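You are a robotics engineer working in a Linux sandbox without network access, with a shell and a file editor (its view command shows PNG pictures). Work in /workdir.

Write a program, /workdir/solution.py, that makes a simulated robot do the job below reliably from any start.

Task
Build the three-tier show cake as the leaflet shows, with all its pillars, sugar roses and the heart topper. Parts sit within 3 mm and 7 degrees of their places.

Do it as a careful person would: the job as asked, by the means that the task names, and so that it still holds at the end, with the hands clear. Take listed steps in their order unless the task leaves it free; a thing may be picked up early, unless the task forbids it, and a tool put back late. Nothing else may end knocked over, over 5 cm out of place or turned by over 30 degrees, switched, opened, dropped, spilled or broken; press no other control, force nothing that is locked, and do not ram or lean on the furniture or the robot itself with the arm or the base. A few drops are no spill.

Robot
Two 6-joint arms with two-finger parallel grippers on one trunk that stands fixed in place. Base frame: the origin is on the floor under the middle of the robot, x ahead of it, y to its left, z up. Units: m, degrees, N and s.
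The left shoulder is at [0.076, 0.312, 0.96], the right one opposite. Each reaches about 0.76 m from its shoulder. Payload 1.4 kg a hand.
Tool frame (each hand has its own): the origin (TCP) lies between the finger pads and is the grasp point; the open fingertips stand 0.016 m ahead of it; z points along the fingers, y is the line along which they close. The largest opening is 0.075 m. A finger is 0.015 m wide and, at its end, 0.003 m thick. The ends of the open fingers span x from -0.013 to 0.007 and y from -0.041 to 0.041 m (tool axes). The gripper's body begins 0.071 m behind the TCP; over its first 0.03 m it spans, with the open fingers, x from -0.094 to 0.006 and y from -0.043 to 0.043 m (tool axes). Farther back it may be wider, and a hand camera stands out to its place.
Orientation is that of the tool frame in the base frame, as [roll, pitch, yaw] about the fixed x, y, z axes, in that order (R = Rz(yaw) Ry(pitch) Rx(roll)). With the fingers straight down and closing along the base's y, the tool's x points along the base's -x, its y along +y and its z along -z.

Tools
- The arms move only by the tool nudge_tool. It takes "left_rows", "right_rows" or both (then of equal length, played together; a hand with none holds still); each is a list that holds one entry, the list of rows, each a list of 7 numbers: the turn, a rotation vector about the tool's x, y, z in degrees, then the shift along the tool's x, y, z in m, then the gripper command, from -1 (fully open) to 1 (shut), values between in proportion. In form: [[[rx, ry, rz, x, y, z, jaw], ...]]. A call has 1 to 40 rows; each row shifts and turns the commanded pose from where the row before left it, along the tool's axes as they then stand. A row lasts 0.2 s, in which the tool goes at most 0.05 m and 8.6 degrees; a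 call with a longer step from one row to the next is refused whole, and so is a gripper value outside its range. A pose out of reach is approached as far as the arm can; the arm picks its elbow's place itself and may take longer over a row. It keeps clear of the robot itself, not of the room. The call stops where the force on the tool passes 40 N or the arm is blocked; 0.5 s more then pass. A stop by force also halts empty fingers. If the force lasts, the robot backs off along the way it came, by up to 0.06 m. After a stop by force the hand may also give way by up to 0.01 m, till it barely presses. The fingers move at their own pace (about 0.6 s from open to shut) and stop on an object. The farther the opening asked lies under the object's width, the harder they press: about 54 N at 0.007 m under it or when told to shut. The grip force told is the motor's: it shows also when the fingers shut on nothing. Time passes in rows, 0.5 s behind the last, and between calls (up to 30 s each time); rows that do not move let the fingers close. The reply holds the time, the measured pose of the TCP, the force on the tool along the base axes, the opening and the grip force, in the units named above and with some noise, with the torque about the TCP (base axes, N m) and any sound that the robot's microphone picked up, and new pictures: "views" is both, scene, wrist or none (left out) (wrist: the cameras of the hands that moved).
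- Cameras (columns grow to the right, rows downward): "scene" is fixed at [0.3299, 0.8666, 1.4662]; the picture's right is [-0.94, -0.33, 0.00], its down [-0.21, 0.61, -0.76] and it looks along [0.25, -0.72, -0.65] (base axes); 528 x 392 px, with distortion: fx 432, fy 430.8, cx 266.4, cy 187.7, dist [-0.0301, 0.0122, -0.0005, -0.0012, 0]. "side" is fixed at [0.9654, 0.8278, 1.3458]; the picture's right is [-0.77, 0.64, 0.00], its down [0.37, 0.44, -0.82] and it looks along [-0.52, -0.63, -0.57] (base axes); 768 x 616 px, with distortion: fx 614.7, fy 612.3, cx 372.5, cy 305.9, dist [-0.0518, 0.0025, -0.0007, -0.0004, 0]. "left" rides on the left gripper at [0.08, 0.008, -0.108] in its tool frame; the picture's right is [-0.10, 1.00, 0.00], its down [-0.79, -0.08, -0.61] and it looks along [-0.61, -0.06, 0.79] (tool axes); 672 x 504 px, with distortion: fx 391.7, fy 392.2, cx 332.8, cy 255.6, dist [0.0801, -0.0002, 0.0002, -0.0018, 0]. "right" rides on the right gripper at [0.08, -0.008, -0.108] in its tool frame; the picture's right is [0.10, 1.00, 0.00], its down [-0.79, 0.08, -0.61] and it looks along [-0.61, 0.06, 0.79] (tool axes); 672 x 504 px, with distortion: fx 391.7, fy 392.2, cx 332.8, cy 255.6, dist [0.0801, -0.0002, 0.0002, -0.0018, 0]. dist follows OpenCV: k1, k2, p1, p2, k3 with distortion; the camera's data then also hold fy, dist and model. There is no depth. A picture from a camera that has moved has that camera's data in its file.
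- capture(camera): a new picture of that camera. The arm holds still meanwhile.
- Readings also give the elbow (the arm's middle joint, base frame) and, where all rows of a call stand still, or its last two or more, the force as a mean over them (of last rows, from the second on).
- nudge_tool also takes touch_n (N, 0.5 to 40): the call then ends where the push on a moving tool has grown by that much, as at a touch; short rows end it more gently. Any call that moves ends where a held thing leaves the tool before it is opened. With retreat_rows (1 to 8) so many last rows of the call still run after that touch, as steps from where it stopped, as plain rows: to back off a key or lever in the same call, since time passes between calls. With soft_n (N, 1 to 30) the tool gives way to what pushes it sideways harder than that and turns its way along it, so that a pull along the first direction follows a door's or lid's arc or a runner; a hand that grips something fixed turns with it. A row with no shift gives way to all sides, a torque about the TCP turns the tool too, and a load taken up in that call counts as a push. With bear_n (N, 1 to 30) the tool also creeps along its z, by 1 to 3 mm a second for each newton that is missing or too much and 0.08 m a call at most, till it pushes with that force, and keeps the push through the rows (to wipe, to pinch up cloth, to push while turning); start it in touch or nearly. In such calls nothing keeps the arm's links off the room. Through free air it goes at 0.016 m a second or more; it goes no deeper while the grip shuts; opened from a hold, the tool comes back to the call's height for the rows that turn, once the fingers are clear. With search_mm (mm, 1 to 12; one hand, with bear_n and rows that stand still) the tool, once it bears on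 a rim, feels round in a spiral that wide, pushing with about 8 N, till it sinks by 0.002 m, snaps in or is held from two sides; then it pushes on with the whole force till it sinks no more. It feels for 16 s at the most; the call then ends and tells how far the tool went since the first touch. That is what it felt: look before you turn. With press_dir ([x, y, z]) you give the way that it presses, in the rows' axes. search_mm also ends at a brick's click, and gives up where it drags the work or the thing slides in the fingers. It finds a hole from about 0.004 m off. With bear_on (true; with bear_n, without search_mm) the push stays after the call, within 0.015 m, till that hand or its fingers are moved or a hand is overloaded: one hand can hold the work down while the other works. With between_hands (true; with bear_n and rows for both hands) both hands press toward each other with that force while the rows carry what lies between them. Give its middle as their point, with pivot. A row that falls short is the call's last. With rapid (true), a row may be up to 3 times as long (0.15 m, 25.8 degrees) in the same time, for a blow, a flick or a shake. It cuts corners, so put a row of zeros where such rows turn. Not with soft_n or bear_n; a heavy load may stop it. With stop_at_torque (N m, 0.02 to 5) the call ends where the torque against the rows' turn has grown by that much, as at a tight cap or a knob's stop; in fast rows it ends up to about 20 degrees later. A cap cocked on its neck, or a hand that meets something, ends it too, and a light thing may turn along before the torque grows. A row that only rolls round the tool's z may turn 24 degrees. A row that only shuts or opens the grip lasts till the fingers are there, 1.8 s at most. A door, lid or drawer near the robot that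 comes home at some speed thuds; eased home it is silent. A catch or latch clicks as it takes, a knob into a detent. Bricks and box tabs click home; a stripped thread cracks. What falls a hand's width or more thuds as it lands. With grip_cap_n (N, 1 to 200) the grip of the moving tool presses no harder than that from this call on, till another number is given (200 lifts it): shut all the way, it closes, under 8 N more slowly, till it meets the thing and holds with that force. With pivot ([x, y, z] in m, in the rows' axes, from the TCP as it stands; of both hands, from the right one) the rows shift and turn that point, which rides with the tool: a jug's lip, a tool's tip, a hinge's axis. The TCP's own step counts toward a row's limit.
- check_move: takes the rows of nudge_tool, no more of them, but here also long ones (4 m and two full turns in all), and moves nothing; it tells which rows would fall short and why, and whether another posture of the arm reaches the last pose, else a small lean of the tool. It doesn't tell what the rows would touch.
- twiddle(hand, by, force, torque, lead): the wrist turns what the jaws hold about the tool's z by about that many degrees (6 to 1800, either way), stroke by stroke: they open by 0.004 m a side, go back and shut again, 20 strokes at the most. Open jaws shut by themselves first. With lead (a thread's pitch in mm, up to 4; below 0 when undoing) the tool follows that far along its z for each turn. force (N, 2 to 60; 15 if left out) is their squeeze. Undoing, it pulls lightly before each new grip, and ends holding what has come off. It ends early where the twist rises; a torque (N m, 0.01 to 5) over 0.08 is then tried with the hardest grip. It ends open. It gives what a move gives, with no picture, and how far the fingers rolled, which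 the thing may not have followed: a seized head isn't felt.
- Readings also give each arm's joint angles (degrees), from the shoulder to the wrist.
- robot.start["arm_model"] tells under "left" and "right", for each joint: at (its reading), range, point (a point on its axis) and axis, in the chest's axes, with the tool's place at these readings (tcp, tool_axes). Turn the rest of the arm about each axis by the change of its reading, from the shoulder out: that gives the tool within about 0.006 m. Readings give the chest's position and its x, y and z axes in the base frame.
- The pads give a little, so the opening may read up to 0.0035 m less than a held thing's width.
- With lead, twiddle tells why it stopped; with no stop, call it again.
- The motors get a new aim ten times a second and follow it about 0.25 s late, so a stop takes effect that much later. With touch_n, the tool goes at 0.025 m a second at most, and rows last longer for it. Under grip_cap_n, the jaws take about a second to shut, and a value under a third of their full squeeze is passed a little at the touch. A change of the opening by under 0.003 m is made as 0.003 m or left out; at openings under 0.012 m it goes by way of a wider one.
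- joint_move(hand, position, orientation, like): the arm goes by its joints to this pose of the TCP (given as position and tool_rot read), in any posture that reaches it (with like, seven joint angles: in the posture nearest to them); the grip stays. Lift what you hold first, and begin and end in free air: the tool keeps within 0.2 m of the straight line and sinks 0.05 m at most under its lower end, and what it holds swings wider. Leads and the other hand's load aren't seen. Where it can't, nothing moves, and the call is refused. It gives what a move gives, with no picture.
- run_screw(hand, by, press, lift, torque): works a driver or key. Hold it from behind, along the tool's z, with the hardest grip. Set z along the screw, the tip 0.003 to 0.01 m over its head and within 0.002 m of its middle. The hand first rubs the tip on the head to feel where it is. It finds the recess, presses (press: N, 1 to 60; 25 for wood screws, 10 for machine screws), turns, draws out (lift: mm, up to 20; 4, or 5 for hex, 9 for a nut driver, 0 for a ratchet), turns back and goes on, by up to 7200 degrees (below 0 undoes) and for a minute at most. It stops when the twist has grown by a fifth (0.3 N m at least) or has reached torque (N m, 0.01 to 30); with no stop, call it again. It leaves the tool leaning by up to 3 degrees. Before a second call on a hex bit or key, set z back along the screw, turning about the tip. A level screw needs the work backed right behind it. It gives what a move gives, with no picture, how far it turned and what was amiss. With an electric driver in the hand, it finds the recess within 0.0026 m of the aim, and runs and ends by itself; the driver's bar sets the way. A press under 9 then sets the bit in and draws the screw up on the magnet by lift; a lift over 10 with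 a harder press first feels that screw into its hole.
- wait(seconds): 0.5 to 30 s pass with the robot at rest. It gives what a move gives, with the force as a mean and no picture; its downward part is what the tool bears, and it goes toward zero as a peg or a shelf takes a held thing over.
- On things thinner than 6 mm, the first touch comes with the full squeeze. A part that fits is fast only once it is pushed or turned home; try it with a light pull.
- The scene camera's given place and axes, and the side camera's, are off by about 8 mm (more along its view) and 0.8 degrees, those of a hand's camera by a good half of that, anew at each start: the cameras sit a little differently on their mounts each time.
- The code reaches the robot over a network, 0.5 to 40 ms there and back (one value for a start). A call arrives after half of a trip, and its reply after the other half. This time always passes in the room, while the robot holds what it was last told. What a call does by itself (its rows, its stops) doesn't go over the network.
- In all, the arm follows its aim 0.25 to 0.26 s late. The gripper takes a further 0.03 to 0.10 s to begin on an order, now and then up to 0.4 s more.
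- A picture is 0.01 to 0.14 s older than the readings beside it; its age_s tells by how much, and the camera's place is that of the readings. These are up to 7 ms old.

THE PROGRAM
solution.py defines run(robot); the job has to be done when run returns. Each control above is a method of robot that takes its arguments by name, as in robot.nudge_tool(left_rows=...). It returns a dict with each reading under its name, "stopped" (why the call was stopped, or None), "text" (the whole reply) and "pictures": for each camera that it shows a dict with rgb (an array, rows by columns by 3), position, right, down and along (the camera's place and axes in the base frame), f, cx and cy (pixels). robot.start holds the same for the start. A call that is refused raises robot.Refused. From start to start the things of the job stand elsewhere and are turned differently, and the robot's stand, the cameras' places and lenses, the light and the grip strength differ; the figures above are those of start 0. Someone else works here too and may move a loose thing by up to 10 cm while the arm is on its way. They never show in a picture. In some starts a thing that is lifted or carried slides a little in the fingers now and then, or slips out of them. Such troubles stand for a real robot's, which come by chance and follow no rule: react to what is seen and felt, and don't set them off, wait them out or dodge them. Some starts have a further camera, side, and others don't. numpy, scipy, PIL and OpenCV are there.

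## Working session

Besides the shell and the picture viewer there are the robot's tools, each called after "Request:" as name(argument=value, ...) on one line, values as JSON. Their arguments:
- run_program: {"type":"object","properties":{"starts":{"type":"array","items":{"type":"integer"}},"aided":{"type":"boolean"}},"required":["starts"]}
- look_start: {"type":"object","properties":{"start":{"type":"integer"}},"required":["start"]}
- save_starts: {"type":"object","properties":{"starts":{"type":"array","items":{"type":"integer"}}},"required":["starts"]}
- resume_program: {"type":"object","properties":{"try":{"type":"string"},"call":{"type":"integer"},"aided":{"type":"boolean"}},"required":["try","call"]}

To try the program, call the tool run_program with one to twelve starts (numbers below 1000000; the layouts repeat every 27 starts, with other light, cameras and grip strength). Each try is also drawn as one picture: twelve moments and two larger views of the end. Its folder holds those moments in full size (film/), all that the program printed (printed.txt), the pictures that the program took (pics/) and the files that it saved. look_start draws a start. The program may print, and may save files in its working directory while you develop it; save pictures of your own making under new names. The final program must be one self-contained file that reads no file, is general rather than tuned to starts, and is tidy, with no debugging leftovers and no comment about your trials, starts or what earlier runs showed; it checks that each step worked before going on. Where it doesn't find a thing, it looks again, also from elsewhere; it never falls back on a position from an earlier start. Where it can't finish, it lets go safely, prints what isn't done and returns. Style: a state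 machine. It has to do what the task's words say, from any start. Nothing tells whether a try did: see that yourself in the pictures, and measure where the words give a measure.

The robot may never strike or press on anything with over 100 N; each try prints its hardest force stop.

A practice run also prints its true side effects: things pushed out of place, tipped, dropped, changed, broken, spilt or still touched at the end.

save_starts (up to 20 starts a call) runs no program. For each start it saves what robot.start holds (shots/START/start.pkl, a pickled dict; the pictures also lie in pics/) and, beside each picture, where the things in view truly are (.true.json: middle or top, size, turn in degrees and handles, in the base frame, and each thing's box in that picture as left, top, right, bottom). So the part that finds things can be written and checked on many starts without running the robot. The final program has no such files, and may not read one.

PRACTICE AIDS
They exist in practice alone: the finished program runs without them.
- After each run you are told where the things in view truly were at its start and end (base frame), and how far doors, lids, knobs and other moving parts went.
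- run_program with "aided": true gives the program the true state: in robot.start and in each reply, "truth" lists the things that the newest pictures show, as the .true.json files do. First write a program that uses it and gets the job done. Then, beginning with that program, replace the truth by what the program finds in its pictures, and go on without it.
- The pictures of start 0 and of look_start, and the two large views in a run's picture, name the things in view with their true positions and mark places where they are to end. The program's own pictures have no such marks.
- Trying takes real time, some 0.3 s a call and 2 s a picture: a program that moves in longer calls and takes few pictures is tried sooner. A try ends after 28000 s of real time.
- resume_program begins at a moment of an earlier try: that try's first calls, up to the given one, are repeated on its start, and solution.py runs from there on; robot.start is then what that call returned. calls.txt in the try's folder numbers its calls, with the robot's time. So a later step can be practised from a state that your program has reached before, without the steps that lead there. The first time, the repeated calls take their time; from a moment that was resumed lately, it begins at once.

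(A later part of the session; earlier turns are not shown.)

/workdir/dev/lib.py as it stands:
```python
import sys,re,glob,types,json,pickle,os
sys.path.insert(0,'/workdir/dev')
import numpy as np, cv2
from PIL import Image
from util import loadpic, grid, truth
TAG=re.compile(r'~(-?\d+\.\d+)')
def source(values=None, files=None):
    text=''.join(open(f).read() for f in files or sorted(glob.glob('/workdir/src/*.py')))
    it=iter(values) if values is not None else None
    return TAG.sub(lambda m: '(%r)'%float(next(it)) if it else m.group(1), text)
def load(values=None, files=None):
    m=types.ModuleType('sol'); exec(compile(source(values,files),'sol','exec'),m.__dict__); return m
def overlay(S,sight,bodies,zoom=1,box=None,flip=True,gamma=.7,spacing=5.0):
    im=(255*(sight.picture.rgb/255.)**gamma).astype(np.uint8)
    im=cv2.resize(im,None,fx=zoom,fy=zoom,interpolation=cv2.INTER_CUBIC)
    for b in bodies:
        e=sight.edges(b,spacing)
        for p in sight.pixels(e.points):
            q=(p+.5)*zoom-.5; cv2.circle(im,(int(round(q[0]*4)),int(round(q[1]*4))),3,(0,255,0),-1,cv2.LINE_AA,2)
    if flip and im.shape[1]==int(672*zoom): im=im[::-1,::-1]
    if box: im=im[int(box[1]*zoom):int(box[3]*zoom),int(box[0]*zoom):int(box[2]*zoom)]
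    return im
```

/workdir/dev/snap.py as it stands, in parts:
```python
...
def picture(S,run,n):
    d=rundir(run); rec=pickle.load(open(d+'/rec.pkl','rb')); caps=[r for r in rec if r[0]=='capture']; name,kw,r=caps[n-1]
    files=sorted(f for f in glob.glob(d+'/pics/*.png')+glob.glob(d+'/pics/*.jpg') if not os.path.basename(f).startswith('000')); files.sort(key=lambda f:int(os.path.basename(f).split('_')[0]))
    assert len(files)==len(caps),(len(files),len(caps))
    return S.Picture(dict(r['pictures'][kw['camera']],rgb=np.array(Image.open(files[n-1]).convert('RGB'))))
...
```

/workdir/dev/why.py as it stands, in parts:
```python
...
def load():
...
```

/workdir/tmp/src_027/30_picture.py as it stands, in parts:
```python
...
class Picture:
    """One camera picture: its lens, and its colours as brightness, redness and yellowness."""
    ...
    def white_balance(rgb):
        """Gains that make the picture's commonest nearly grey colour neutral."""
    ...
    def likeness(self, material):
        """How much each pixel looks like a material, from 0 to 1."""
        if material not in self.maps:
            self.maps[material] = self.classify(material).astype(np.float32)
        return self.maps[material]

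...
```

```bash
cd /workdir && python3 dev/ov.py 27_453 3 0.75 1 2 3 9 11 12 && cat src/50_sight.py
```

```text
# ---------------------------------------------------------------- fitting shapes to pictures

def hidden(eye, points, solids):
    """Whether any of the solids lies between the eye and each point."""
    covered, points = np.zeros(len(points), bool), points + 4 * MM * unit(eye - points)
    for solid in solids:
        back = inverse(solid.pose)
        local_eye, local_points = apply(back, eye), apply(back, points)
        for hull in solid.shape.hulls:
            covered |= hull.hides(local_eye, local_points, solid.halo)
    return covered


class Sight:
    """A picture together with the frame of its camera; fits the belief to the edges in it."""
    EDGE_NOISE = 1.6
    CANDIDATES = 5
    ROUND = ('board', 'cake', 'plate')

    def __init__(self, picture, camera, solids):
        self.picture, self.camera, self.solids, self.belief = picture, camera, solids, camera.belief
        self.random = np.random.default_rng(0)
        self.shares = {}

    @property
    def eye(self):
        return self.camera.pose[:3, 3]

    def pixels(self, points):
        return self.picture.project(apply(inverse(self.camera.pose), points))

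    def outline(self, body, spacing):
        """The body's edges in the base frame, about `spacing` pixels apart."""
        pose, eye = body.pose, self.eye
        step = spacing * max(length(pose[:3, 3] - eye), 0.1) / self.picture.focal[0]
        return body.shape.edges(apply(inverse(pose), eye), step).placed(pose)

    def edges(self, body, spacing=7.0):
        """Those of the body's edges that the picture shows."""
        edges, eye = self.outline(body, spacing), self.eye
        ahead = (edges.points - eye) @ self.camera.pose[:3, 2] > 0.03
        edges = edges[ahead & self.picture.holds(self.pixels(edges.points))]
        return edges[~hidden(eye, edges.points, [solid for solid in self.solids if solid is not body])]

    def normals(self, edges):
        """The edges' pixels, their normals in the picture, and how a shift of each point moves it along those."""
        pixels = self.pixels(edges.points)
        flow = np.stack([(self.pixels(edges.points + 1e-5 * axis) - pixels) / 1e-5 for axis in np.eye(3)], -1)
        normal = unit(np.einsum('nij,nj->ni', flow, edges.along))[:, ::-1] * [1, -1]
        normal *= np.where(np.einsum('ni,nij,nj->n', normal, flow, edges.outward) < 0, -1, 1)[:, None]
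        return pixels, normal, np.einsum('ni,nij->nj', normal, flow)

    def candidates(self, edges, pixels, normal, reach):
        """The best few edges of the picture along each normal: their offsets and merits."""
        offsets = np.arange(-reach - 3, reach + 4)
        line = pixels[:, None] + offsets[:, None] * normal[:, None]
        side = 2 * normal[:, None, ::-1] * [1, -1]
        tones = [lookup(self.picture.tone, line + k * side) for k in (-1, 0, 1)]
        tone = sum(tones) / 3
        across = length(tone[:, 4:-2] - tone[:, 2:-4])
        strength = np.maximum(across - 0.35 * length(tones[2] - tones[0])[:, 3:-3], 0)
        merit = strength ** 2 / (strength ** 2 + 0.45 ** 2)
        fall = np.zeros_like(merit)
        for names, sign in ((edges.inner, 1), (edges.outer, -1)):
            for material in sorted(set(names) - {''}):
                rows = (names == material) & (edges.inner != edges.outer)
                like = lookup(self.picture.likeness(material), line[rows])
                own, other = [(like[:, :-6] + like[:, 1:-5]) / 2, (like[:, 5:-1] + like[:, 6:]) / 2][::sign]
                fall[rows] += np.maximum(own - other, np.minimum(own - 0.45, 0))
        merit *= np.interp(fall, [-0.3, 0.0, 0.4], [0.05, 0.35, 1.0])
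        before, here, after = across[:, :-2], across[:, 1:-1], across[:, 2:]
        peak = (here > before) & (here >= after) & self.picture.holds(line[:, 4:-4], 2)
        exact = offsets[4:-4] + 0.5 * (before - after) / np.minimum(before - 2 * here + after, -1e-6)
        merit = np.where(peak, merit[:, 1:-1], 0)
        best = np.argsort(-merit * np.exp(-0.3 * (offsets[4:-4] / reach) ** 2), axis=1)[:, :self.CANDIDATES]
        return np.take_along_axis(np.where(peak, exact, 0), best, 1), np.take_along_axis(merit, best, 1)

    def match(self, slope, offsets, merits, blur, centre, starts, width):
        """Errors (in units of the prior) that bring the most edge points onto candidates."""
        guesses, noise = np.array(starts), self.EDGE_NOISE ** 2 + 4 * blur ** 2
        widths = np.where(np.arange(len(guesses)) % 3 == 1, min(width, 2.0), width)[:, None]
        for sigma in np.r_[np.geomspace(widths, 0.9, 7), [np.full_like(widths, 0.9)] * 3]:
            window = sigma ** 2 + blur ** 2
            miss = offsets - (guesses @ slope.T)[..., None]
            likely = merits * np.exp(-0.5 * miss ** 2 / window[..., None])
            total = likely.sum(2)
            weight = total / (total + 0.06) / (noise + sigma ** 2 - 0.81)
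            aim = (likely * offsets).sum(2) / np.maximum(total, 1e-12)
            weighted = weight[:, None] * slope.T
            guesses = np.linalg.solve(weighted @ slope + np.eye(len(centre)),
                                      weighted @ aim[..., None] + centre[:, None])[..., 0]
        worth = 0.4 * np.log(total + 0.06).sum(1) - 0.5 * ((guesses - centre) ** 2).sum(1)
        best = np.argmax(worth)
        return guesses[best], weight[best], total[best]

    def fit(self, bodies, round_only=False):
        """Corrects the belief; tells which share of the bodies' edge points fits (None if too few are in view)."""
        root = self.belief.root()
        state = self.search(bodies, root)
        for attempt, most_doubt in enumerate((10.0, 3.0, 1.5, 1.0)):
            pieces = [self.edges(body) for body in bodies]
            pieces = [piece[np.isin(piece.label, self.ROUND) | (not round_only)] for piece in pieces]
            edges, owner = Edges.join(pieces), np.repeat(np.arange(len(bodies)), [len(piece.points) for piece in pieces])
            if len(owner) < 12:
                return None
            pixels, normal, pull = self.normals(edges)
            twist, own = np.c_[pull, np.cross(edges.points, pull)], self.camera.slope()
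            slope = np.concatenate([twist[owner == i] @ (body.slope() - own) for i, body in enumerate(bodies)]) @ root
            doubt = min(np.percentile(length(slope), 80), most_doubt)
            offsets, merits = self.candidates(edges, pixels, normal, int(3 * doubt + 4))
            _, sizes, axes = np.linalg.svd(slope, full_matrices=False)
            axes = axes[sizes > 0.02]
            starts = self.random.normal(size=(1 if attempt > 1 else 24, len(axes)))
            starts *= np.minimum(1, doubt * np.sqrt(len(owner) / 3) / sizes[:len(axes)])
            starts[:2] = 0
            step, weight, total = self.match(slope @ axes.T, offsets, merits, edges.blur * length(pull), -axes @ state,
                                             starts, max(1.2, doubt * 0.5))
            self.belief.correct(root @ (step @ axes))
            state += step @ axes
        self.belief.covariance = root @ np.linalg.solve((slope.T * weight) @ slope + np.eye(len(state)), root.T)
        self.shares = {body: (total[owner == i] > 0.08).mean() for i, body in enumerate(bodies) if (owner == i).sum() > 7}
        return (total > 0.08).mean()

    def search(self, bodies, root):
        """Where the doubt is too wide for edges to be matched, moves the belief to where the colours fit."""
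        state = np.zeros(root.shape[1])
        for narrowing in (1.0, 0.25):
            centre = bodies[0].pose[:3, 3]
            slope = adjoint(offset(*-centre)) @ (bodies[0].slope() - self.camera.slope()) @ root
            axes = np.linalg.svd(slope, full_matrices=False)[2]
            doubt = narrowing * np.linalg.norm(slope[:3], 2)
            if doubt < 0.02 * length(centre - self.eye):
                break
            score, best = self.colour_score(bodies, doubt), np.zeros((1, len(axes)))
            for scale, count in ((1.1, int(np.clip(doubt / (0.03 * MM), 400, 4000))), (0.15, 400), (0.05, 200)):
                steps = best[np.arange(count) % len(best)] + narrowing * scale * self.random.normal(size=(count, len(axes)))
                twists = steps @ axes @ slope.T
                worth = score(frame(turn(twists[:, 3:]), centre + twists[:, :3]) @ offset(*-centre))
                best = steps[np.argsort(0.004 * length(steps + axes @ state) ** 2 - worth)[:8]]
            self.belief.correct(root @ (best[0] @ axes))
            state += best[0] @ axes
        return state

    def colour_score(self, bodies, doubt):
        """A function that tells how well the bodies' colours fit after each of many rigid motions."""
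        edges = Edges.join([self.outline(body, 14.0) for body in bodies])
        edges = edges[edges.outer != 'dark']
        eye, to_camera, depth = self.eye, inverse(self.camera.pose), np.clip(doubt / 5, 5 * MM, 10 * MM)
        across = unit(np.cross(edges.along, edges.points - eye))
        across *= np.where((across * edges.outward).sum(1) < 0, -1, 1)[:, None]
        columns, rows = np.meshgrid(*(np.arange(0, size + 8, 8) for size in self.picture.size))
        far = (length(bodies[0].pose[:3, 3] - eye) + 2 * doubt) * self.picture.rays(np.c_[columns.ravel(), rows.ravel()])
        free = ~hidden(eye, apply(self.camera.pose, far), [solid for solid in self.solids if solid not in bodies])
        free = np.float32(free).reshape(rows.shape)
        maps = {name: cv2.GaussianBlur(self.picture.likeness(name), (0, 0), 2.0) for name in sorted(set(edges.inner))}

        def score(motions):
            if len(motions) > 500:
                return np.r_[score(motions[:500]), score(motions[500:])]
            motions, total = to_camera @ motions, np.zeros(len(motions))
            for name, like in maps.items():
                points, step = edges.points[edges.inner == name], across[edges.inner == name]
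                for inward, outward in ((0.4, 0.4), (0.7, 1.0)):
                    inside, outside = (self.picture.project(apply(motions, points + k * depth * step))
                                       for k in (-inward, outward))
                    seen = self.picture.holds(inside) * self.picture.holds(outside)
                    seen = seen * lookup(free, inside / 8) * lookup(free, outside / 8)
                    total += (seen * (lookup(like, inside) - lookup(like, outside))).sum(1)
            return total / max(2 * len(edges.points), 1)
        return score

    def support(self, bodies):
        """How well the picture bears out the edges that aren't round about a cake's axis."""
        edges = Edges.join([self.edges(body, 3.0) for body in bodies])
        edges = edges[~np.isin(edges.label, self.ROUND)]
        if not len(edges.points):
            return 0.0
        offsets, merits = self.candidates(edges, *self.normals(edges)[:2], 5)
        return ((merits * np.exp(-0.5 * (offsets / 2) ** 2)).max(1) - 0.1).sum()
```

View /workdir/tmp/o.png

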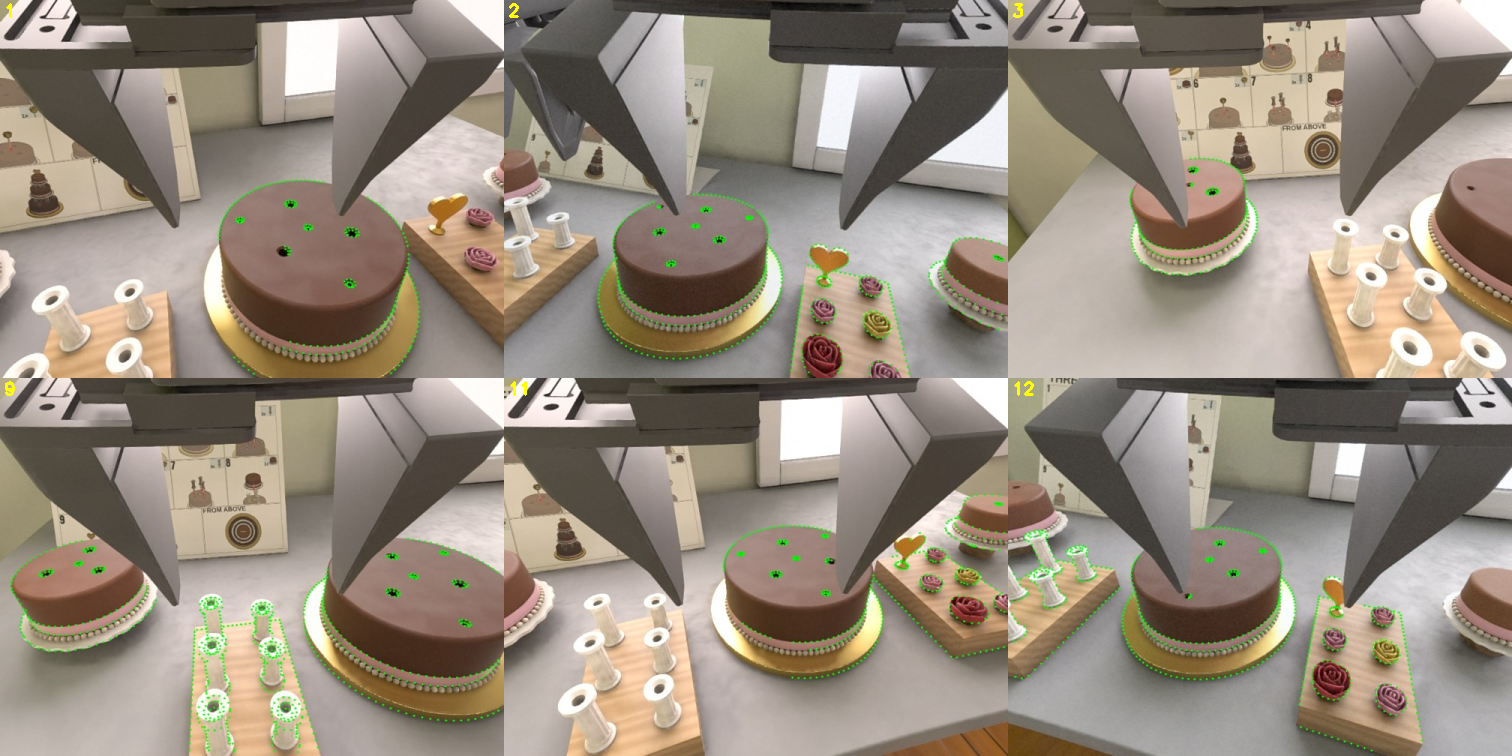

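```bash
cd /workdir && cat src/30_picture.py; cat dev/disc.py; cat dev/snap.py; ls runs/027_start453/snap | head -20; grep -c FAIL runs/027_start*/log.txt
```

```text
# ---------------------------------------------------------------- pictures

def smooth_step(value, low, high):
    return np.clip((value - low) / (high - low), 0, 1)


def lookup(image, pixels):
    """Interpolated values of an image at an array of (column, row) pairs."""
    flat = np.asarray(pixels, np.float32).reshape(-1, 2)
    padded = np.zeros((-(-max(len(flat), 1) // 1024) * 1024, 2), np.float32)
    padded[:len(flat)] = flat
    values = cv2.remap(image, padded.reshape(-1, 1024, 2), None, cv2.INTER_LINEAR, borderMode=cv2.BORDER_REPLICATE)
    return values.reshape(len(padded), -1)[:len(flat)].reshape(pixels.shape[:-1] + image.shape[2:])


class Picture:
    """One camera picture: its lens, and its colours as brightness, redness and yellowness."""

    def __init__(self, data):
        self.rgb = np.asarray(data['rgb'])
        self.read_pose = frame(orthonormal(np.array([data['right'], data['down'], data['along']]).T), data['position'])
        self.focal = np.array([data['f'], data.get('fy', data['f'])])
        self.middle = np.array([data['cx'], data['cy']])
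        self.lens = np.array(data.get('dist', np.zeros(5)), float)
        self.size = np.array(self.rgb.shape[1::-1])
        rgb = cv2.GaussianBlur(self.rgb.astype(np.float32), (0, 0), 0.7)
        rgb *= self.white_balance(rgb)
        red, green, blue = np.moveaxis(np.log(rgb + 8), 2, 0)
        self.bright, self.red, self.yellow = (red + green + blue) / 3, red - green, green - blue
        root = np.sqrt(rgb + 8)
        self.tone = np.dstack([root.mean(2), 1.5 * (root[..., 0] - root[..., 1]), root[..., 1] - root[..., 2]])
        self.maps = {}

    @staticmethod
    def white_balance(rgb):
        """Gains that make the picture's commonest nearly grey colour neutral."""
        pixels = rgb[::4, ::4].reshape(-1, 3)
        tints = -np.diff(np.log(pixels[(pixels.min(1) > 40) & (pixels.max(1) < 245)]), axis=1)
        tint = np.zeros(2)
        for reach in (0.15, 0.1, 0.07):
            near = np.abs(tints - tint).max(1) < reach
            if near.sum() > 200:
                tint = np.median(tints[near], axis=0)
        return np.exp([-tint[0], 0, tint[1]]).astype(np.float32)

    def project(self, local):
        """Pixels of points given in the camera's axes."""
        depth = np.maximum(local[..., 2], 0.01)
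        x, y = np.clip(local[..., 0] / depth, -2, 2), np.clip(local[..., 1] / depth, -2, 2)
        k1, k2, p1, p2, k3 = self.lens
        r2 = x * x + y * y
        gain = 1 + r2 * (k1 + r2 * (k2 + r2 * k3))
        bent = np.stack([x * gain + 2 * p1 * x * y + p2 * (r2 + 2 * x * x),
                         y * gain + 2 * p2 * x * y + p1 * (r2 + 2 * y * y)], -1)
        return bent * self.focal + self.middle

    def rays(self, pixels):
        """Directions of pixels in the camera's axes."""
        matrix = np.array([[self.focal[0], 0, self.middle[0]], [0, self.focal[1], self.middle[1]], [0, 0, 1]])
        flat = cv2.undistortPoints(np.array(pixels, float).reshape(-1, 1, 2), matrix, self.lens)[:, 0]
        return unit(np.c_[flat, np.ones(len(flat))])

    def holds(self, pixels, margin=4):
        return ((pixels > margin) & (pixels < self.size - 1 - margin)).all(-1)

    def likeness(self, material):
        """How much each pixel looks like a material, from 0 to 1."""
        if material not in self.maps:
            self.maps[material] = self.classify(material).astype(np.float32)
        return self.maps[material]

    def classify(self, material):
        bright, red, yellow = self.bright, self.red, self.yellow
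        if material == 'cake':
            return (smooth_step(red, 0.06, 0.22) * smooth_step(yellow, -0.12, -0.02) * smooth_step(red, 1.1, 0.8)
                    * smooth_step(red - 0.55 * yellow, 0.03, 0.17))
        if material == 'pink':
            return smooth_step(red, 0.12, 0.28) * smooth_step(yellow, 0.1, -0.03) * smooth_step(red, 1.1, 0.8)
        if material == 'red':
            return smooth_step(red, 0.6, 1.0) * smooth_step(yellow, 0.35, 0.1)
        if material == 'yellow':
            return smooth_step(yellow, 0.45, 0.8) * smooth_step(red - 0.2 * yellow, 0.2, 0.05)
        if material == 'gold':
            return smooth_step(yellow, 0.2, 0.9) * smooth_step(red, -0.06, 0.04)
        if material == 'wood':
            return (smooth_step(red, 0.06, 0.16) * smooth_step(yellow - red, -0.05, 0.05)
                    * smooth_step(yellow, 1.0, 0.7) * smooth_step(red, 0.6, 0.45))
        if material == 'dark':
            return smooth_step(cv2.medianBlur(np.uint8(bright * 40), 25) / 40 - bright, 0.05, 0.8)
        if material == 'white':
            light = 0.6 + 0.4 * smooth_step(bright - cv2.blur(bright, (61, 61)), -0.1, 0.4)
            return (smooth_step(red, -0.06, 0.01) * smooth_step(red, 0.25, 0.11) * smooth_step(yellow, -0.1, 0.02)
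                    * smooth_step(yellow, 0.55, 0.28) * light)
        return smooth_step(np.hypot(red, 0.6 * (yellow - 0.03)), 0.22, 0.1) * (0.5 + 0.5 * smooth_step(bright, 5.0, 3.8))
import glob,re,sys,collections,numpy as np
rows=[]
pat=re.compile(r'\s+pic(\d+) (\w) ([a-z ]+): ok ([r\d. ]+) moved ([\d.]+)mm [\d.]+deg at \[([-\d.]+), ([-\d.]+), ([-\d.]+)')
for d in sorted(glob.glob('runs/0*_start*')):
    try: L=open(d+'/log.txt').read().split('\n')
    except: continue
    if int(d[5:8])<int(sys.argv[1]): continue
    st=None; fits=[]
    for l in L:
        if l.startswith('=='): st=l.split()[1]
        m=pat.match(l)
        if m: fits.append((st,int(m[1]),m[3],m[4].split(),float(m[5]),np.array([float(m[6]),float(m[7])]),float(m[8]),l))
    for i,(st,n,name,sh,mv,p,z,l) in enumerate(fits):
        if st=='survey' and (sh[0][0]=='r' or ('rack' in name and mv>15 and len(sh)==1)):
            later=[f for f in fits[i+1:] if f[2]==name and f[0]!='survey' and f[6]<780]
            if not later: continue
            err=np.linalg.norm(later[0][5]-p)
            rows.append((float(sh[-1]),d[5:],n,name,round(err),p.tolist(),l[l.rfind('yaw'):][:100]))
true=[r for r in rows if r[4]<20]; false=[r for r in rows if r[4]>=20]
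print(len(true),len(false))
print('true lowest'); [print(r) for r in sorted(true)[:14]]
print('false highest'); [print(r) for r in sorted(false)[::-1][:22]]
import os; os.environ['OMP_NUM_THREADS']='1'; os.environ['OPENBLAS_NUM_THREADS']='1'
from lib import *
import gzip,io,time
np.set_printoptions(precision=2,suppress=True,linewidth=200)
def rundir(run): return '/workdir/runs/%03d_start%s'%(int(run.split('_')[0]),run.split('_')[1])
def picture(S,run,n):
    d=rundir(run); rec=pickle.load(open(d+'/rec.pkl','rb')); caps=[r for r in rec if r[0]=='capture']; name,kw,r=caps[n-1]
    files=sorted(f for f in glob.glob(d+'/pics/*.png')+glob.glob(d+'/pics/*.jpg') if not os.path.basename(f).startswith('000')); files.sort(key=lambda f:int(os.path.basename(f).split('_')[0]))
    assert len(files)==len(caps),(len(files),len(caps))
    return S.Picture(dict(r['pictures'][kw['camera']],rgb=np.array(Image.open(files[n-1]).convert('RGB'))))
def snap(S,run,tag):
    pic=picture(S,run,int(tag[:-1]))
    class U(pickle.Unpickler):
        def persistent_load(self,p): return pic if p=='picture' else None if p=='robot' else getattr(S,p)
    out=U(gzip.open(f'{rundir(run)}/snap/{int(tag[:-1]):03d}{tag[-1]}.gz')).load(); S.builder=out[-1]; return out[:5]
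005s.gz
006s.gz
007s.gz
008s.gz
010s.gz
011s.gz
018h.gz
019h.gz
020h.gz
021h.gz
022h.gz
023h.gz
030h.gz
031h.gz
032h.gz
033h.gz
034h.gz
035h.gz
042h.gz
043h.gz
runs/027_start432/log.txt:7
runs/027_start437/log.txt:8
runs/027_start439/log.txt:5
runs/027_start441/log.txt:9
runs/027_start445/log.txt:7
runs/027_start446/log.txt:5
runs/027_start448/log.txt:3
runs/027_start449/log.txt:5
runs/027_start450/log.txt:4
runs/027_start452/log.txt:3
runs/027_start453/log.txt:12
runs/027_start454/log.txt:5
```

```bash
cd /workdir && cat src/25_parts.py; cat dev/wrap.py
```

```text
# ---------------------------------------------------------------- the kit (mm)

SMALL_HOLE, BIG_HOLE, SOCKET = (4.5, 2.6, 1.9), (7.1, 5.1, 1.9), (7.3, 4.2, 3.2)
LARGE_HEIGHT, MEDIUM_HEIGHT, SMALL_HEIGHT, RACK_HEIGHT, RISER_HEIGHT = 87.0, 66.0, 56.0, 36.0, 36.0
LONG_PILLAR, SHORT_PILLAR = 62.0, 46.0
BOARD_RADIUS = 125 * MM
MEDIUM_SIZE, SMALL_SIZE = (~81.2, ~68.0, MEDIUM_HEIGHT), (~56.5, ~44.6, SMALL_HEIGHT)
CENTRE = (0.0, 0.0)
LONG_PILLAR_SPOTS = ring_of(~46.1 * MM, (0, 120, -120))
SHORT_PILLAR_SPOTS = ring_of(~33.9 * MM, (0, 120, -120))
ROSE_SPOTS = ring_of(~78.1 * MM, (60, -60, 180))
RACK_SPOTS = [(x * MM, y * MM) for x in (-58, 0, 58) for y in (28, -28)]


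def icing(radius, base, top):
    """Profile of a cake with its ribbon."""
    round_edge = [(radius - ~6.6 * (1 - np.cos(a)), top - ~4.2 * (1 - np.sin(a)), 'cake') for a in np.linspace(0, np.pi / 2, 5)]
    ribbon = [(radius + 0.6, base + height, band) for height, band in ((4, 'cake'), (~6.7, 'pink'), (~20.9, 'cake'))]
    return [*ribbon, *round_edge, (0, top, '')]


def cake_hull(radius, base, top):
    return Hull([(x, y, z) for r, z in ((radius, base), (radius, top - 4), (radius - 4, top))
                 for x, y in ring_of(r, range(0, 360, 15))])


def large_shape():
    board, radius = ~12.9, ~99.6
    drum = [(0, 0, ''), (~124.2, 0, 'gold'), (~124.6, board - 1.5, 'gold'), (~123.3, board, 'gold'), (0, board, '')]
    surfaces = [Lathe('board', drum), Lathe('cake', icing(radius, board, LARGE_HEIGHT))]
    surfaces += [Hole('hole', spot, LARGE_HEIGHT, SMALL_HOLE, 'cake') for spot in [CENTRE] + ROSE_SPOTS]
    surfaces += [Hole('hole', spot, LARGE_HEIGHT, BIG_HOLE, 'cake') for spot in LONG_PILLAR_SPOTS]
    return Shape(surfaces, [Hull.drum(125, 0, board), cake_hull(radius, board, LARGE_HEIGHT)])


def tier_shape(plate, radius, height, peg_spots, hole_spots):
    """A tier on its plate, with the pegs under it; heights count from the plate's underside."""
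    thick = ~5.2
    peg = [(0, -11, 'white'), (~1.4, -11, 'white'), (~4.1, ~-9.7, 'white'), (~3.9, 0, '')]
    surfaces = [Lathe('plate', [(0, 0, 'white'), (plate, 0, 'white'), (plate, thick, 'white'), (0, thick, '')], blur=1.0),
                Lathe('cake', icing(radius, thick, height)), Hole('hole', CENTRE, height, SMALL_HOLE, 'cake')]
    surfaces += [Hole('hole', spot, height, BIG_HOLE, 'cake') for spot in hole_spots]
    surfaces += [Lathe('peg', peg, spot) for spot in peg_spots]
    return Shape(surfaces, [Hull.drum(plate + 1, 0, thick), cake_hull(radius, thick, height)])


def riser_shape():
    return Shape([], [Hull.drum(26, 0, RISER_HEIGHT)])


def rack_shape(hole, empty):
    x, y = ~84.5, ~53.7
    outline = [(-x, -y), (x, -y), (x, y), (-x, y)]
    surfaces = [Slab('rack', outline, RACK_HEIGHT, 'wood')]
    surfaces += [Hole('hole', spot, RACK_HEIGHT, hole, 'wood') for spot in empty]
    return Shape(surfaces, [Hull.box((-x, x), (-y, y), (0, RACK_HEIGHT))])


def pillar_shape(height, loose):
    """Heights count from the flange that it stands on; the peg shows only while it is loose."""
    flange, shaft, peg = ~11.8, ~8.6, ~5.0
    rows = [(0, 0), (flange, 0), (flange, ~3.6), (~10.5, ~5.6), (shaft, ~9.8), (~8.3, height - ~8.7),
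            (flange, height - ~3.3), (flange, height), (0, height)]
    surfaces = [Lathe('body', [(*row, 'white') for row in rows]), Hole('socket', CENTRE, height, SOCKET, 'white')]
    if loose:
        surfaces.append(Lathe('peg', [(*row, 'white') for row in ((0, -26), (~3.0, -26), (peg, ~-22.5), (peg, 0))]))
    return Shape(surfaces, [Hull.drum(flange, 0, 3.5), Hull.drum(shaft, 0, height), Hull.drum(flange, height - 4, height)])


def pin(material):
    return Lathe('peg', [(*row, material) for row in ((0, -22), (~0.8, -22), (~2.1, ~-19.0), (~2.1, 0))])


def rose_shape(colour, width, loose):
    rows = width / 26 * np.array([(0, 2.5), (~8.0, ~2.8), (~12.1, ~5.9), (~13.5, ~13.2), (~12.4, ~15.4), (~4.6, ~19.4), (0, 18.5)])
    surfaces = [Lathe('bloom', [(*row, colour) for row in rows], blur=width / 26)] + [pin('white')] * loose
    bloom = Hull([(x, y, z) for r, z in rows[1:-1] for x, y in ring_of(r, range(0, 360, 45))])
    return Shape(surfaces, [bloom, Hull.drum(0.42 * width, -1.5, 1.5)])


def heart_shape(loose):
    """The heart stands in the plane x = 0."""
    t = np.linspace(2 * np.pi, 0, 40, endpoint=False)
    outline = list(zip(~23.6 * np.sin(t) ** 3,
                       ~37.4 + ~1.48 * (13 * np.cos(t) - 5 * np.cos(2 * t) - 2 * np.cos(3 * t) - np.cos(4 * t))))
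    thick = ~5.4
    upright = frame(np.array([[0, 0, 1.0], [1, 0, 0], [0, 1, 0]]), (-thick / 2 * MM, 0, 0))
    foot = [(*row, 'gold') for row in ((0, 0), (~8.8, 0), (~8.8, ~1.6), (~2.4, ~3.7), (~2.6, 14))]
    surfaces = [Slab('heart', outline, thick, 'gold', upright), Lathe('foot', foot)] + [pin('gold')] * loose
    plate = Hull([(x, y, z) for y, z in outline for x in (-thick / 2, thick / 2)])
    return Shape(surfaces, [plate, Hull.drum(9, 0, 3)])


def finger_shape(side, barred):
    """A finger whose pad lies in the plane y = 0 and whose back faces `side` (1 or -1) along y."""
    back = [(~5.6, ~3.4, ~12.0), (~5.9, ~7.5, ~-12.1), (~5.8, ~23.6, ~-50.3), (~3.1, ~25.6, ~-61.5)]
    far = [(~-5.2, 0, ~14.4), (~-18.1, ~0.1, ~1.2), (~-48.7, ~2.2, ~-32.7)]
    flip = np.array([1.0, side, 1.0])
    surfaces = [Wire('back', back[:3 + barred] * flip, (0, side, 0.3), 'finger'),
                Wire('far', far * flip, (-1, -side, 1), 'finger'),
                Wire('tip', [(6, 0.7, ~14.3), (6, 2.5, ~14.7)] * flip, (0, 0, 1), 'finger')]
    if barred:
        surfaces.append(Wire('bar', [(7, -20, ~-64.5), (7, -3, ~-64.5)] * flip, (0, 0, 1), 'finger'))
    waist = [(7, 0, -12), (7, 7.5, -12), (-30, 0, -12), (-30, 7.5, -12)]
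    blade = Hull((waist + [(6, 0, 15.5), (6, 3, 15.5), (-6, 0, 15.5), (-6, 3, 15.5)]) * flip)
    root = Hull((waist + [(7, 24, -50), (7, 27, -65), (7, 27, -80), (7, 2, -80), (-64, 2, -50), (-64, 22, -50),
                          (-94, 2, -70), (-94, 22, -70), (-94, 2, -80), (-94, 22, -80)]) * flip)
    return Shape(surfaces, [blade, root])


def palm_shape():
    """The gripper's body and its motor."""
    motor = [(x - 44, y, z) for x, y in ring_of(33, range(0, 360, 45)) for z in (-101, -215)]
    return Shape([], [Hull.box((-94, 7), (-46, 46), (-101, -71)), Hull(motor)])


def camera_shape(place):
    """A hand's camera on its bracket."""
    around = np.array(list(itertools.product((-1, 1), repeat=3)))
    return Shape([], [Hull(place / MM + (6, 0, -8) + 15 * around),
                      Hull([*(place / MM + 6 * around), *((-20, 0, -135) + 6 * around)])])


def finger_balls():
    """Rows of x, y, z, radius and wanted clearance for a finger whose back faces +y."""
    levels = ((15.5, -6, 0, 3, 2.5), (2, -18, 0, 5, 3), (-12, -30, 0, 7.5, 3), (-31, -47, 1, 16, 3),
              (-50, -64, 2, 24, 3), (-68, -94, 2, 26, 3))
    return np.array([(x, y, z, 0, need) for z, far, pad, back, need in levels
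                     for x in np.linspace(far, 6.5, 2 + int(-far / 17)) for y in (pad, back)]) * MM


def off_finger(points):
    """How far points (in the tool's axes) lie outside a finger's outline, as seen along y."""
    across, back = points[..., 0], 15.5 * MM - points[..., 2]
    return np.max([-back, across - 6.5 * MM, -(across + 0.88 * back + 6 * MM) / 1.33], 0)


def palm_balls(camera):
    rows = [(x, y, z, 0, 7) for x in (7, -27, -60, -94) for y in (-43, -14, 14, 43) for z in (-71, -101)]
    rows += [(-44, 0, z, 34, 10) for z in (-120, -155, -190)]
    rows += [(*(camera / MM + (6, 0, -8)), 18, 7), (55, camera[1] / MM, -122, 8, 7), (25, 0, -128, 8, 7)]
    return np.array(rows) * MM


# ================================================================ development wrapper
import time as _time, pickle as _pickle, traceback as _tb, os as _os
_os.makedirs('snap', exist_ok=True); _LOG = open('log.txt', 'w'); _T0 = _time.time(); _REC = []; _N = dict(pic=0, call=0, ov=0); _B = [None]; _TRUTH = [[]]
def _log(*a):
    print(*a, file=_LOG, flush=True)
def _r(v, k=1000, d=1):
    return np.round(np.asarray(v, float) * k, d).tolist()
class _Robot:
    def __init__(self, robot):
        self._robot, self.start, self.Refused = robot, robot.start, robot.Refused
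        _REC.append(('start', {}, self._pack(robot.start)))
    def _pack(self, r):
        r = dict(r)
        r['pictures'] = {k: dict(v, rgb=cv2.imencode('.png', np.asarray(v['rgb']))[1] if k in ('left', 'right') and not _REC else None) for k, v in (r.get('pictures') or {}).items()}
        return r
    def __getattr__(self, name):
        def call(**kw):
            r = getattr(self._robot, name)(**kw); _N['call'] += 1
            _REC.append((name, kw, self._pack(r)))
            if name == 'capture': _N['pic'] += 1
            if r.get('truth'): _TRUTH[0] = r['truth']
            if 'out of reach' in r.get('text', ''): _log('   REACH', r['text'][-200:])
            if r.get('stopped'): _log('   STOPPED', r['stopped'])
            for k in r:
                if 'sound' in k and r[k]: _log('   SOUND', r[k])
            return r
        return call
def _overlay(sight, bodies, name):
    im = (255 * (sight.picture.rgb / 255.) ** .75).astype(np.uint8)
    for b in bodies:
        for p in sight.pixels(sight.edges(b, 6.0).points):
            cv2.circle(im, (int(round(p[0] * 4)), int(round(p[1] * 4))), 3, (0, 255, 0), -1, cv2.LINE_AA, 2)
    _os.makedirs('ov', exist_ok=True)
    cv2.imwrite(name, im[::-1, ::-1, ::-1], [cv2.IMWRITE_JPEG_QUALITY, 88])
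_fit0, _track0, _play0, _settle0 = Sight.fit, Bench.track, Hand.play, Hand.settle
_SH = []
def _fit(self, bodies, **kw):
    s = _fit0(self, bodies, **kw); _SH.append(('r' if kw else '') + '%.2f' % (s or 0)); return s
class _Pickler(_pickle.Pickler):
    def persistent_id(self, o):
        if isinstance(o, type) and globals().get(o.__name__) is o: return o.__name__
        if isinstance(o, _Robot): return 'robot'
        if isinstance(o, Picture): return 'picture'
        if callable(o) and not isinstance(o, type) and getattr(o, '__module__', None) == _log.__module__: return 'robot'
def _dumps(o):
    import io; f = io.BytesIO(); _Pickler(f).dump(o); return f.getvalue()
def _track(self, sight, thing, doubts, *more):
    before = _dumps((self, sight, thing, doubts, more, _B[0]))
    del _SH[:]; t = _time.time(); rel0 = inverse(sight.camera.pose) @ thing.pose
    ok = _track0(self, sight, thing, doubts, *more)
    if (len(_SH) > 1 or ok is False or thing.parent) and _N['pic'] > 4:
        import gzip; _os.makedirs('snap', exist_ok=True); gzip.open(f'snap/{_N["pic"]:03d}{"h" if thing.parent else "s"}.gz', 'wb', 1).write(before)
    d, a = apart(rel0, inverse(sight.camera.pose) @ thing.pose); side = 'LR'[sight.camera is self.hands[1].camera]
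    extra = ''
    if thing.parent: extra = ' inhand %s lean %.1f' % (_r(thing.value[:3, 3]), lean_of(thing.pose))
    low = [(b.name, round(float(v), 2)) for b, v in sight.shares.items() if v < .55]
    _log(f'   pic{_N["pic"]} {side} {thing.name}: {"ok" if ok else "unseen" if ok is None else "FAIL"} {" ".join(_SH)} moved {d*1e3:.1f}mm {a:.1f}deg at {_r(thing.pose[:3,3])} yaw {yaw_of(thing.pose):.1f}{extra} {low or ""} {_time.time()-t:.1f}s')
    sight.drawn = getattr(sight, 'drawn', []) + [b for b in self.things if b.rides_on(thing) and ok]
    _overlay(sight, sight.drawn, f'ov/{_N["pic"]:03d}.jpg')
    return ok
def _play(self, poses, **kw):
    try: _play0(self, poses, **kw)
    finally: _log(f'      c{_N["call"]} {self.side[0].upper()} rows {len(poses)} at {_r(self.tool.pose[:3,3])} lead {_r(self.command[:3,3]-self.reading[:3,3])} gap {self.gap*1e3:.1f} bias {_r(self.bias,57.3,1)[1:4]}')
def _settle(self, goal, *a, **kw):
    n = _N['call']; _settle0(self, goal, *a, **kw)
    _log(f'    settle {_N["call"]-n} calls miss {_r(goal[:3,3]-self.tool.pose[:3,3])} {apart(goal,self.tool.pose)[1]:.1f}deg')
_sits0 = Bench.pose_shown
def _sits(self, part, hand):
    del _SH[:]; pose = _sits0(self, part, hand); plan = _B[0].plan; place = inverse(plan.rest()) @ (part.pose if pose is None else pose)
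    ok = pose is not None and plan.is_met_by(pose)
    if not ok:
        import gzip; gzip.open(f'snap/{_N["pic"]:03d}c.gz', 'wb', 1).write(_dumps((self, self.latest[hand], part, None, None, _B[0])))
    _log(f'   sits {part.name} {hand.side} {ok} {_SH} off {_r(place[:3,3])} lean {lean_of(place):.1f} yaw {wrap(yaw_of(place), 360 / part.symmetry):.1f}'); return pose
Bench.pose_shown = _sits
_ft0 = Bench.find_turn
def _ft(self, sight, family, toll=0.0):
    t = _ft0(self, sight, family, toll)
    if toll and t: _log('   TURNED', t); print('turn corrected', t)
    return t
Bench.find_turn = _ft
Sight.fit, Bench.track, Hand.play, Hand.settle = _fit, _track, _play, _settle
def _wrap_state(name):
    f = getattr(Builder, name)
    def g(self, *a):
        _B[0] = self; p = self.plan
        _log(f'== {name} [{_time.time()-_T0:.0f}s c{_N["call"]}]', (f'{p.part.name} {p.hand.side} tilt {np.degrees(np.arccos(-p.grip[2,2])):.0f} cost {p.cost:.1f} seat {p.seat.name}' if p and name == 'reach' else ''), *a)
        try: out = f(self, *a)
        except Trouble as e: _log('   TROUBLE', e); raise
        if p and _TRUTH[0] and name in ('lift', 'align', 'insert', 'release', 'grasp'):
            c = [t for t in _TRUTH[0] if t['name'].split()[0] == p.part.name.split()[0]]
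            if c:
                t = min(c, key=lambda t: length(np.array(t['centre'][:2]) - p.part.pose[:2, 3])); _log('    truth', t['centre'], t.get('yaw'), 'tilt', t.get('tilt'), t.get('foot_top_z'))
        return out
    g.__name__ = name; setattr(Builder, name, g)
for _n in [n for n, f in vars(Builder).items() if callable(f) and not isinstance(f, staticmethod) and f.__code__.co_argcount == 1 and n not in ('__init__', 'run', 'watch', 'back_off', 'turn_corrected')]:
    _wrap_state(_n)
_run0 = run
def run(robot):
    try: _run0(_Robot(robot))
    except Exception:
        _log(_tb.format_exc()); print(_tb.format_exc()[-600:])
    finally:
        _pickle.dump(_REC, open('rec.pkl', 'wb'))
        done = 14 - len(_B[0].undone) if _B[0] else 0
        _log('END', done); print(f'placed {done}/14', [_r(_B[0].off_axis[p][:2]) for p in _B[0].bench.parts if p.name in ('medium tier', 'small tier', 'heart')])
```

```bash
cd /workdir && cat > dev/w1.py <<'E'
from snap import *
S=load()
out=[]
for n in (3,9,11,12,2):
    p=picture(S,'27_453',n)
    rgb=cv2.GaussianBlur(p.rgb.astype(np.float32),(0,0),.7)
    print(n,S.Picture.white_balance(rgb))
    g=lambda m:np.repeat((p.likeness(m)*255).astype(np.uint8)[...,None],3,2)
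    out.append(np.vstack([p.rgb[::-1,::-1,::-1],g('white')[::-1,::-1],g('wood')[::-1,::-1]]))
cv2.imwrite('tmp/o.png',cv2.resize(np.hstack(out),None,fx=.55,fy=.55,interpolation=cv2.INTER_AREA))
E
python3 -u dev/w1.py; grep -h "pillar.*: \(ok\|FAIL\)" runs/027_start453/log.txt | cut -c1-150 | sed -n '14,100p' | awk '{print $1,$2,$3,$4,$5,$6,$7}' | tr '\n' ';'
```

```text
3 [0.93 1.   1.06]
9 [0.92 1.   1.05]
11 [0.92 1.   1.05]
12 [0.98 1.   1.01]
2 [0.98 1.   1.  ]
pic63 L pillar rack: ok 0.70 0.70;pic64 L pillar rack: ok 0.76 moved;pic65 L pillar rack: ok 0.93 moved;pic66 L long pillar: ok 0.88 moved;pic67 R long pillar: ok 0.83 moved;pic68 L long pillar: ok 0.89 moved;pic69 R long pillar: ok 0.85 moved;pic70 L long pillar: ok 0.90 moved;pic71 R long pillar: ok 1.00 moved;pic74 L pillar rack: ok 0.55 0.55;pic75 L pillar rack: ok 0.87 moved;pic76 L pillar rack: ok 0.62 0.63;pic77 L pillar rack: ok 0.74 moved;pic78 L long pillar: ok 0.85 moved;pic79 R long pillar: ok 1.00 moved;pic80 L long pillar: ok 0.93 moved;pic81 R long pillar: ok 0.89 moved;pic82 L long pillar: ok 0.90 moved;pic83 R long pillar: ok 0.94 moved;pic86 L pillar rack: ok 0.81 moved;pic87 L pillar rack: ok 0.72 moved;pic88 L pillar rack: ok 0.80 moved;pic89 L pillar rack: ok 0.81 moved;pic90 L long pillar: ok 0.85 moved;pic91 R long pillar: ok 0.86 moved;pic92 L long pillar: ok 0.85 moved;pic93 R long pillar: ok 0.95 moved;pic94 L long pillar: ok 0.90 moved;pic95 R long pillar: ok 0.91 moved;pic96 L long pillar: ok 0.89 moved;pic97 R long pillar: ok 1.00 moved;pic127 L pillar rack: ok 0.68 0.69;pic128 L pillar rack: ok 0.84 moved;pic129 L pillar rack: ok 0.87 moved;pic130 L pillar rack: ok 0.91 moved;pic131 L short pillar: ok 0.97 moved;pic132 R short pillar: ok 0.85 moved;pic133 L short pillar: ok 0.92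 moved;pic134 R short pillar: ok 0.93 moved;pic135 L short pillar: ok 0.89 moved;pic139 L pillar rack: ok 0.71 moved;pic140 L pillar rack: ok 0.70 moved;pic141 L pillar rack: ok 0.71 moved;pic142 L pillar rack: ok 0.79 moved;pic143 L short pillar: ok 0.95 moved;pic144 R short pillar: ok 0.92 moved;pic145 L short pillar: ok 0.88 moved;pic146 R short pillar: ok 0.89 moved;pic147 L short pillar: ok 0.88 moved;pic148 R short pillar: ok 1.00 moved;pic151 L pillar rack: ok 0.73 moved;pic152 L pillar rack: ok 0.77 moved;pic153 L pillar rack: ok 0.71 moved;pic154 L pillar rack: ok 0.71 moved;pic155 L short pillar: ok 0.94 moved;pic156 R short pillar: ok 0.87 moved;pic157 L short pillar: ok 0.88 moved;pic158 R short pillar: ok 0.89 moved;pic159 L short pillar: ok 0.84 moved;
```

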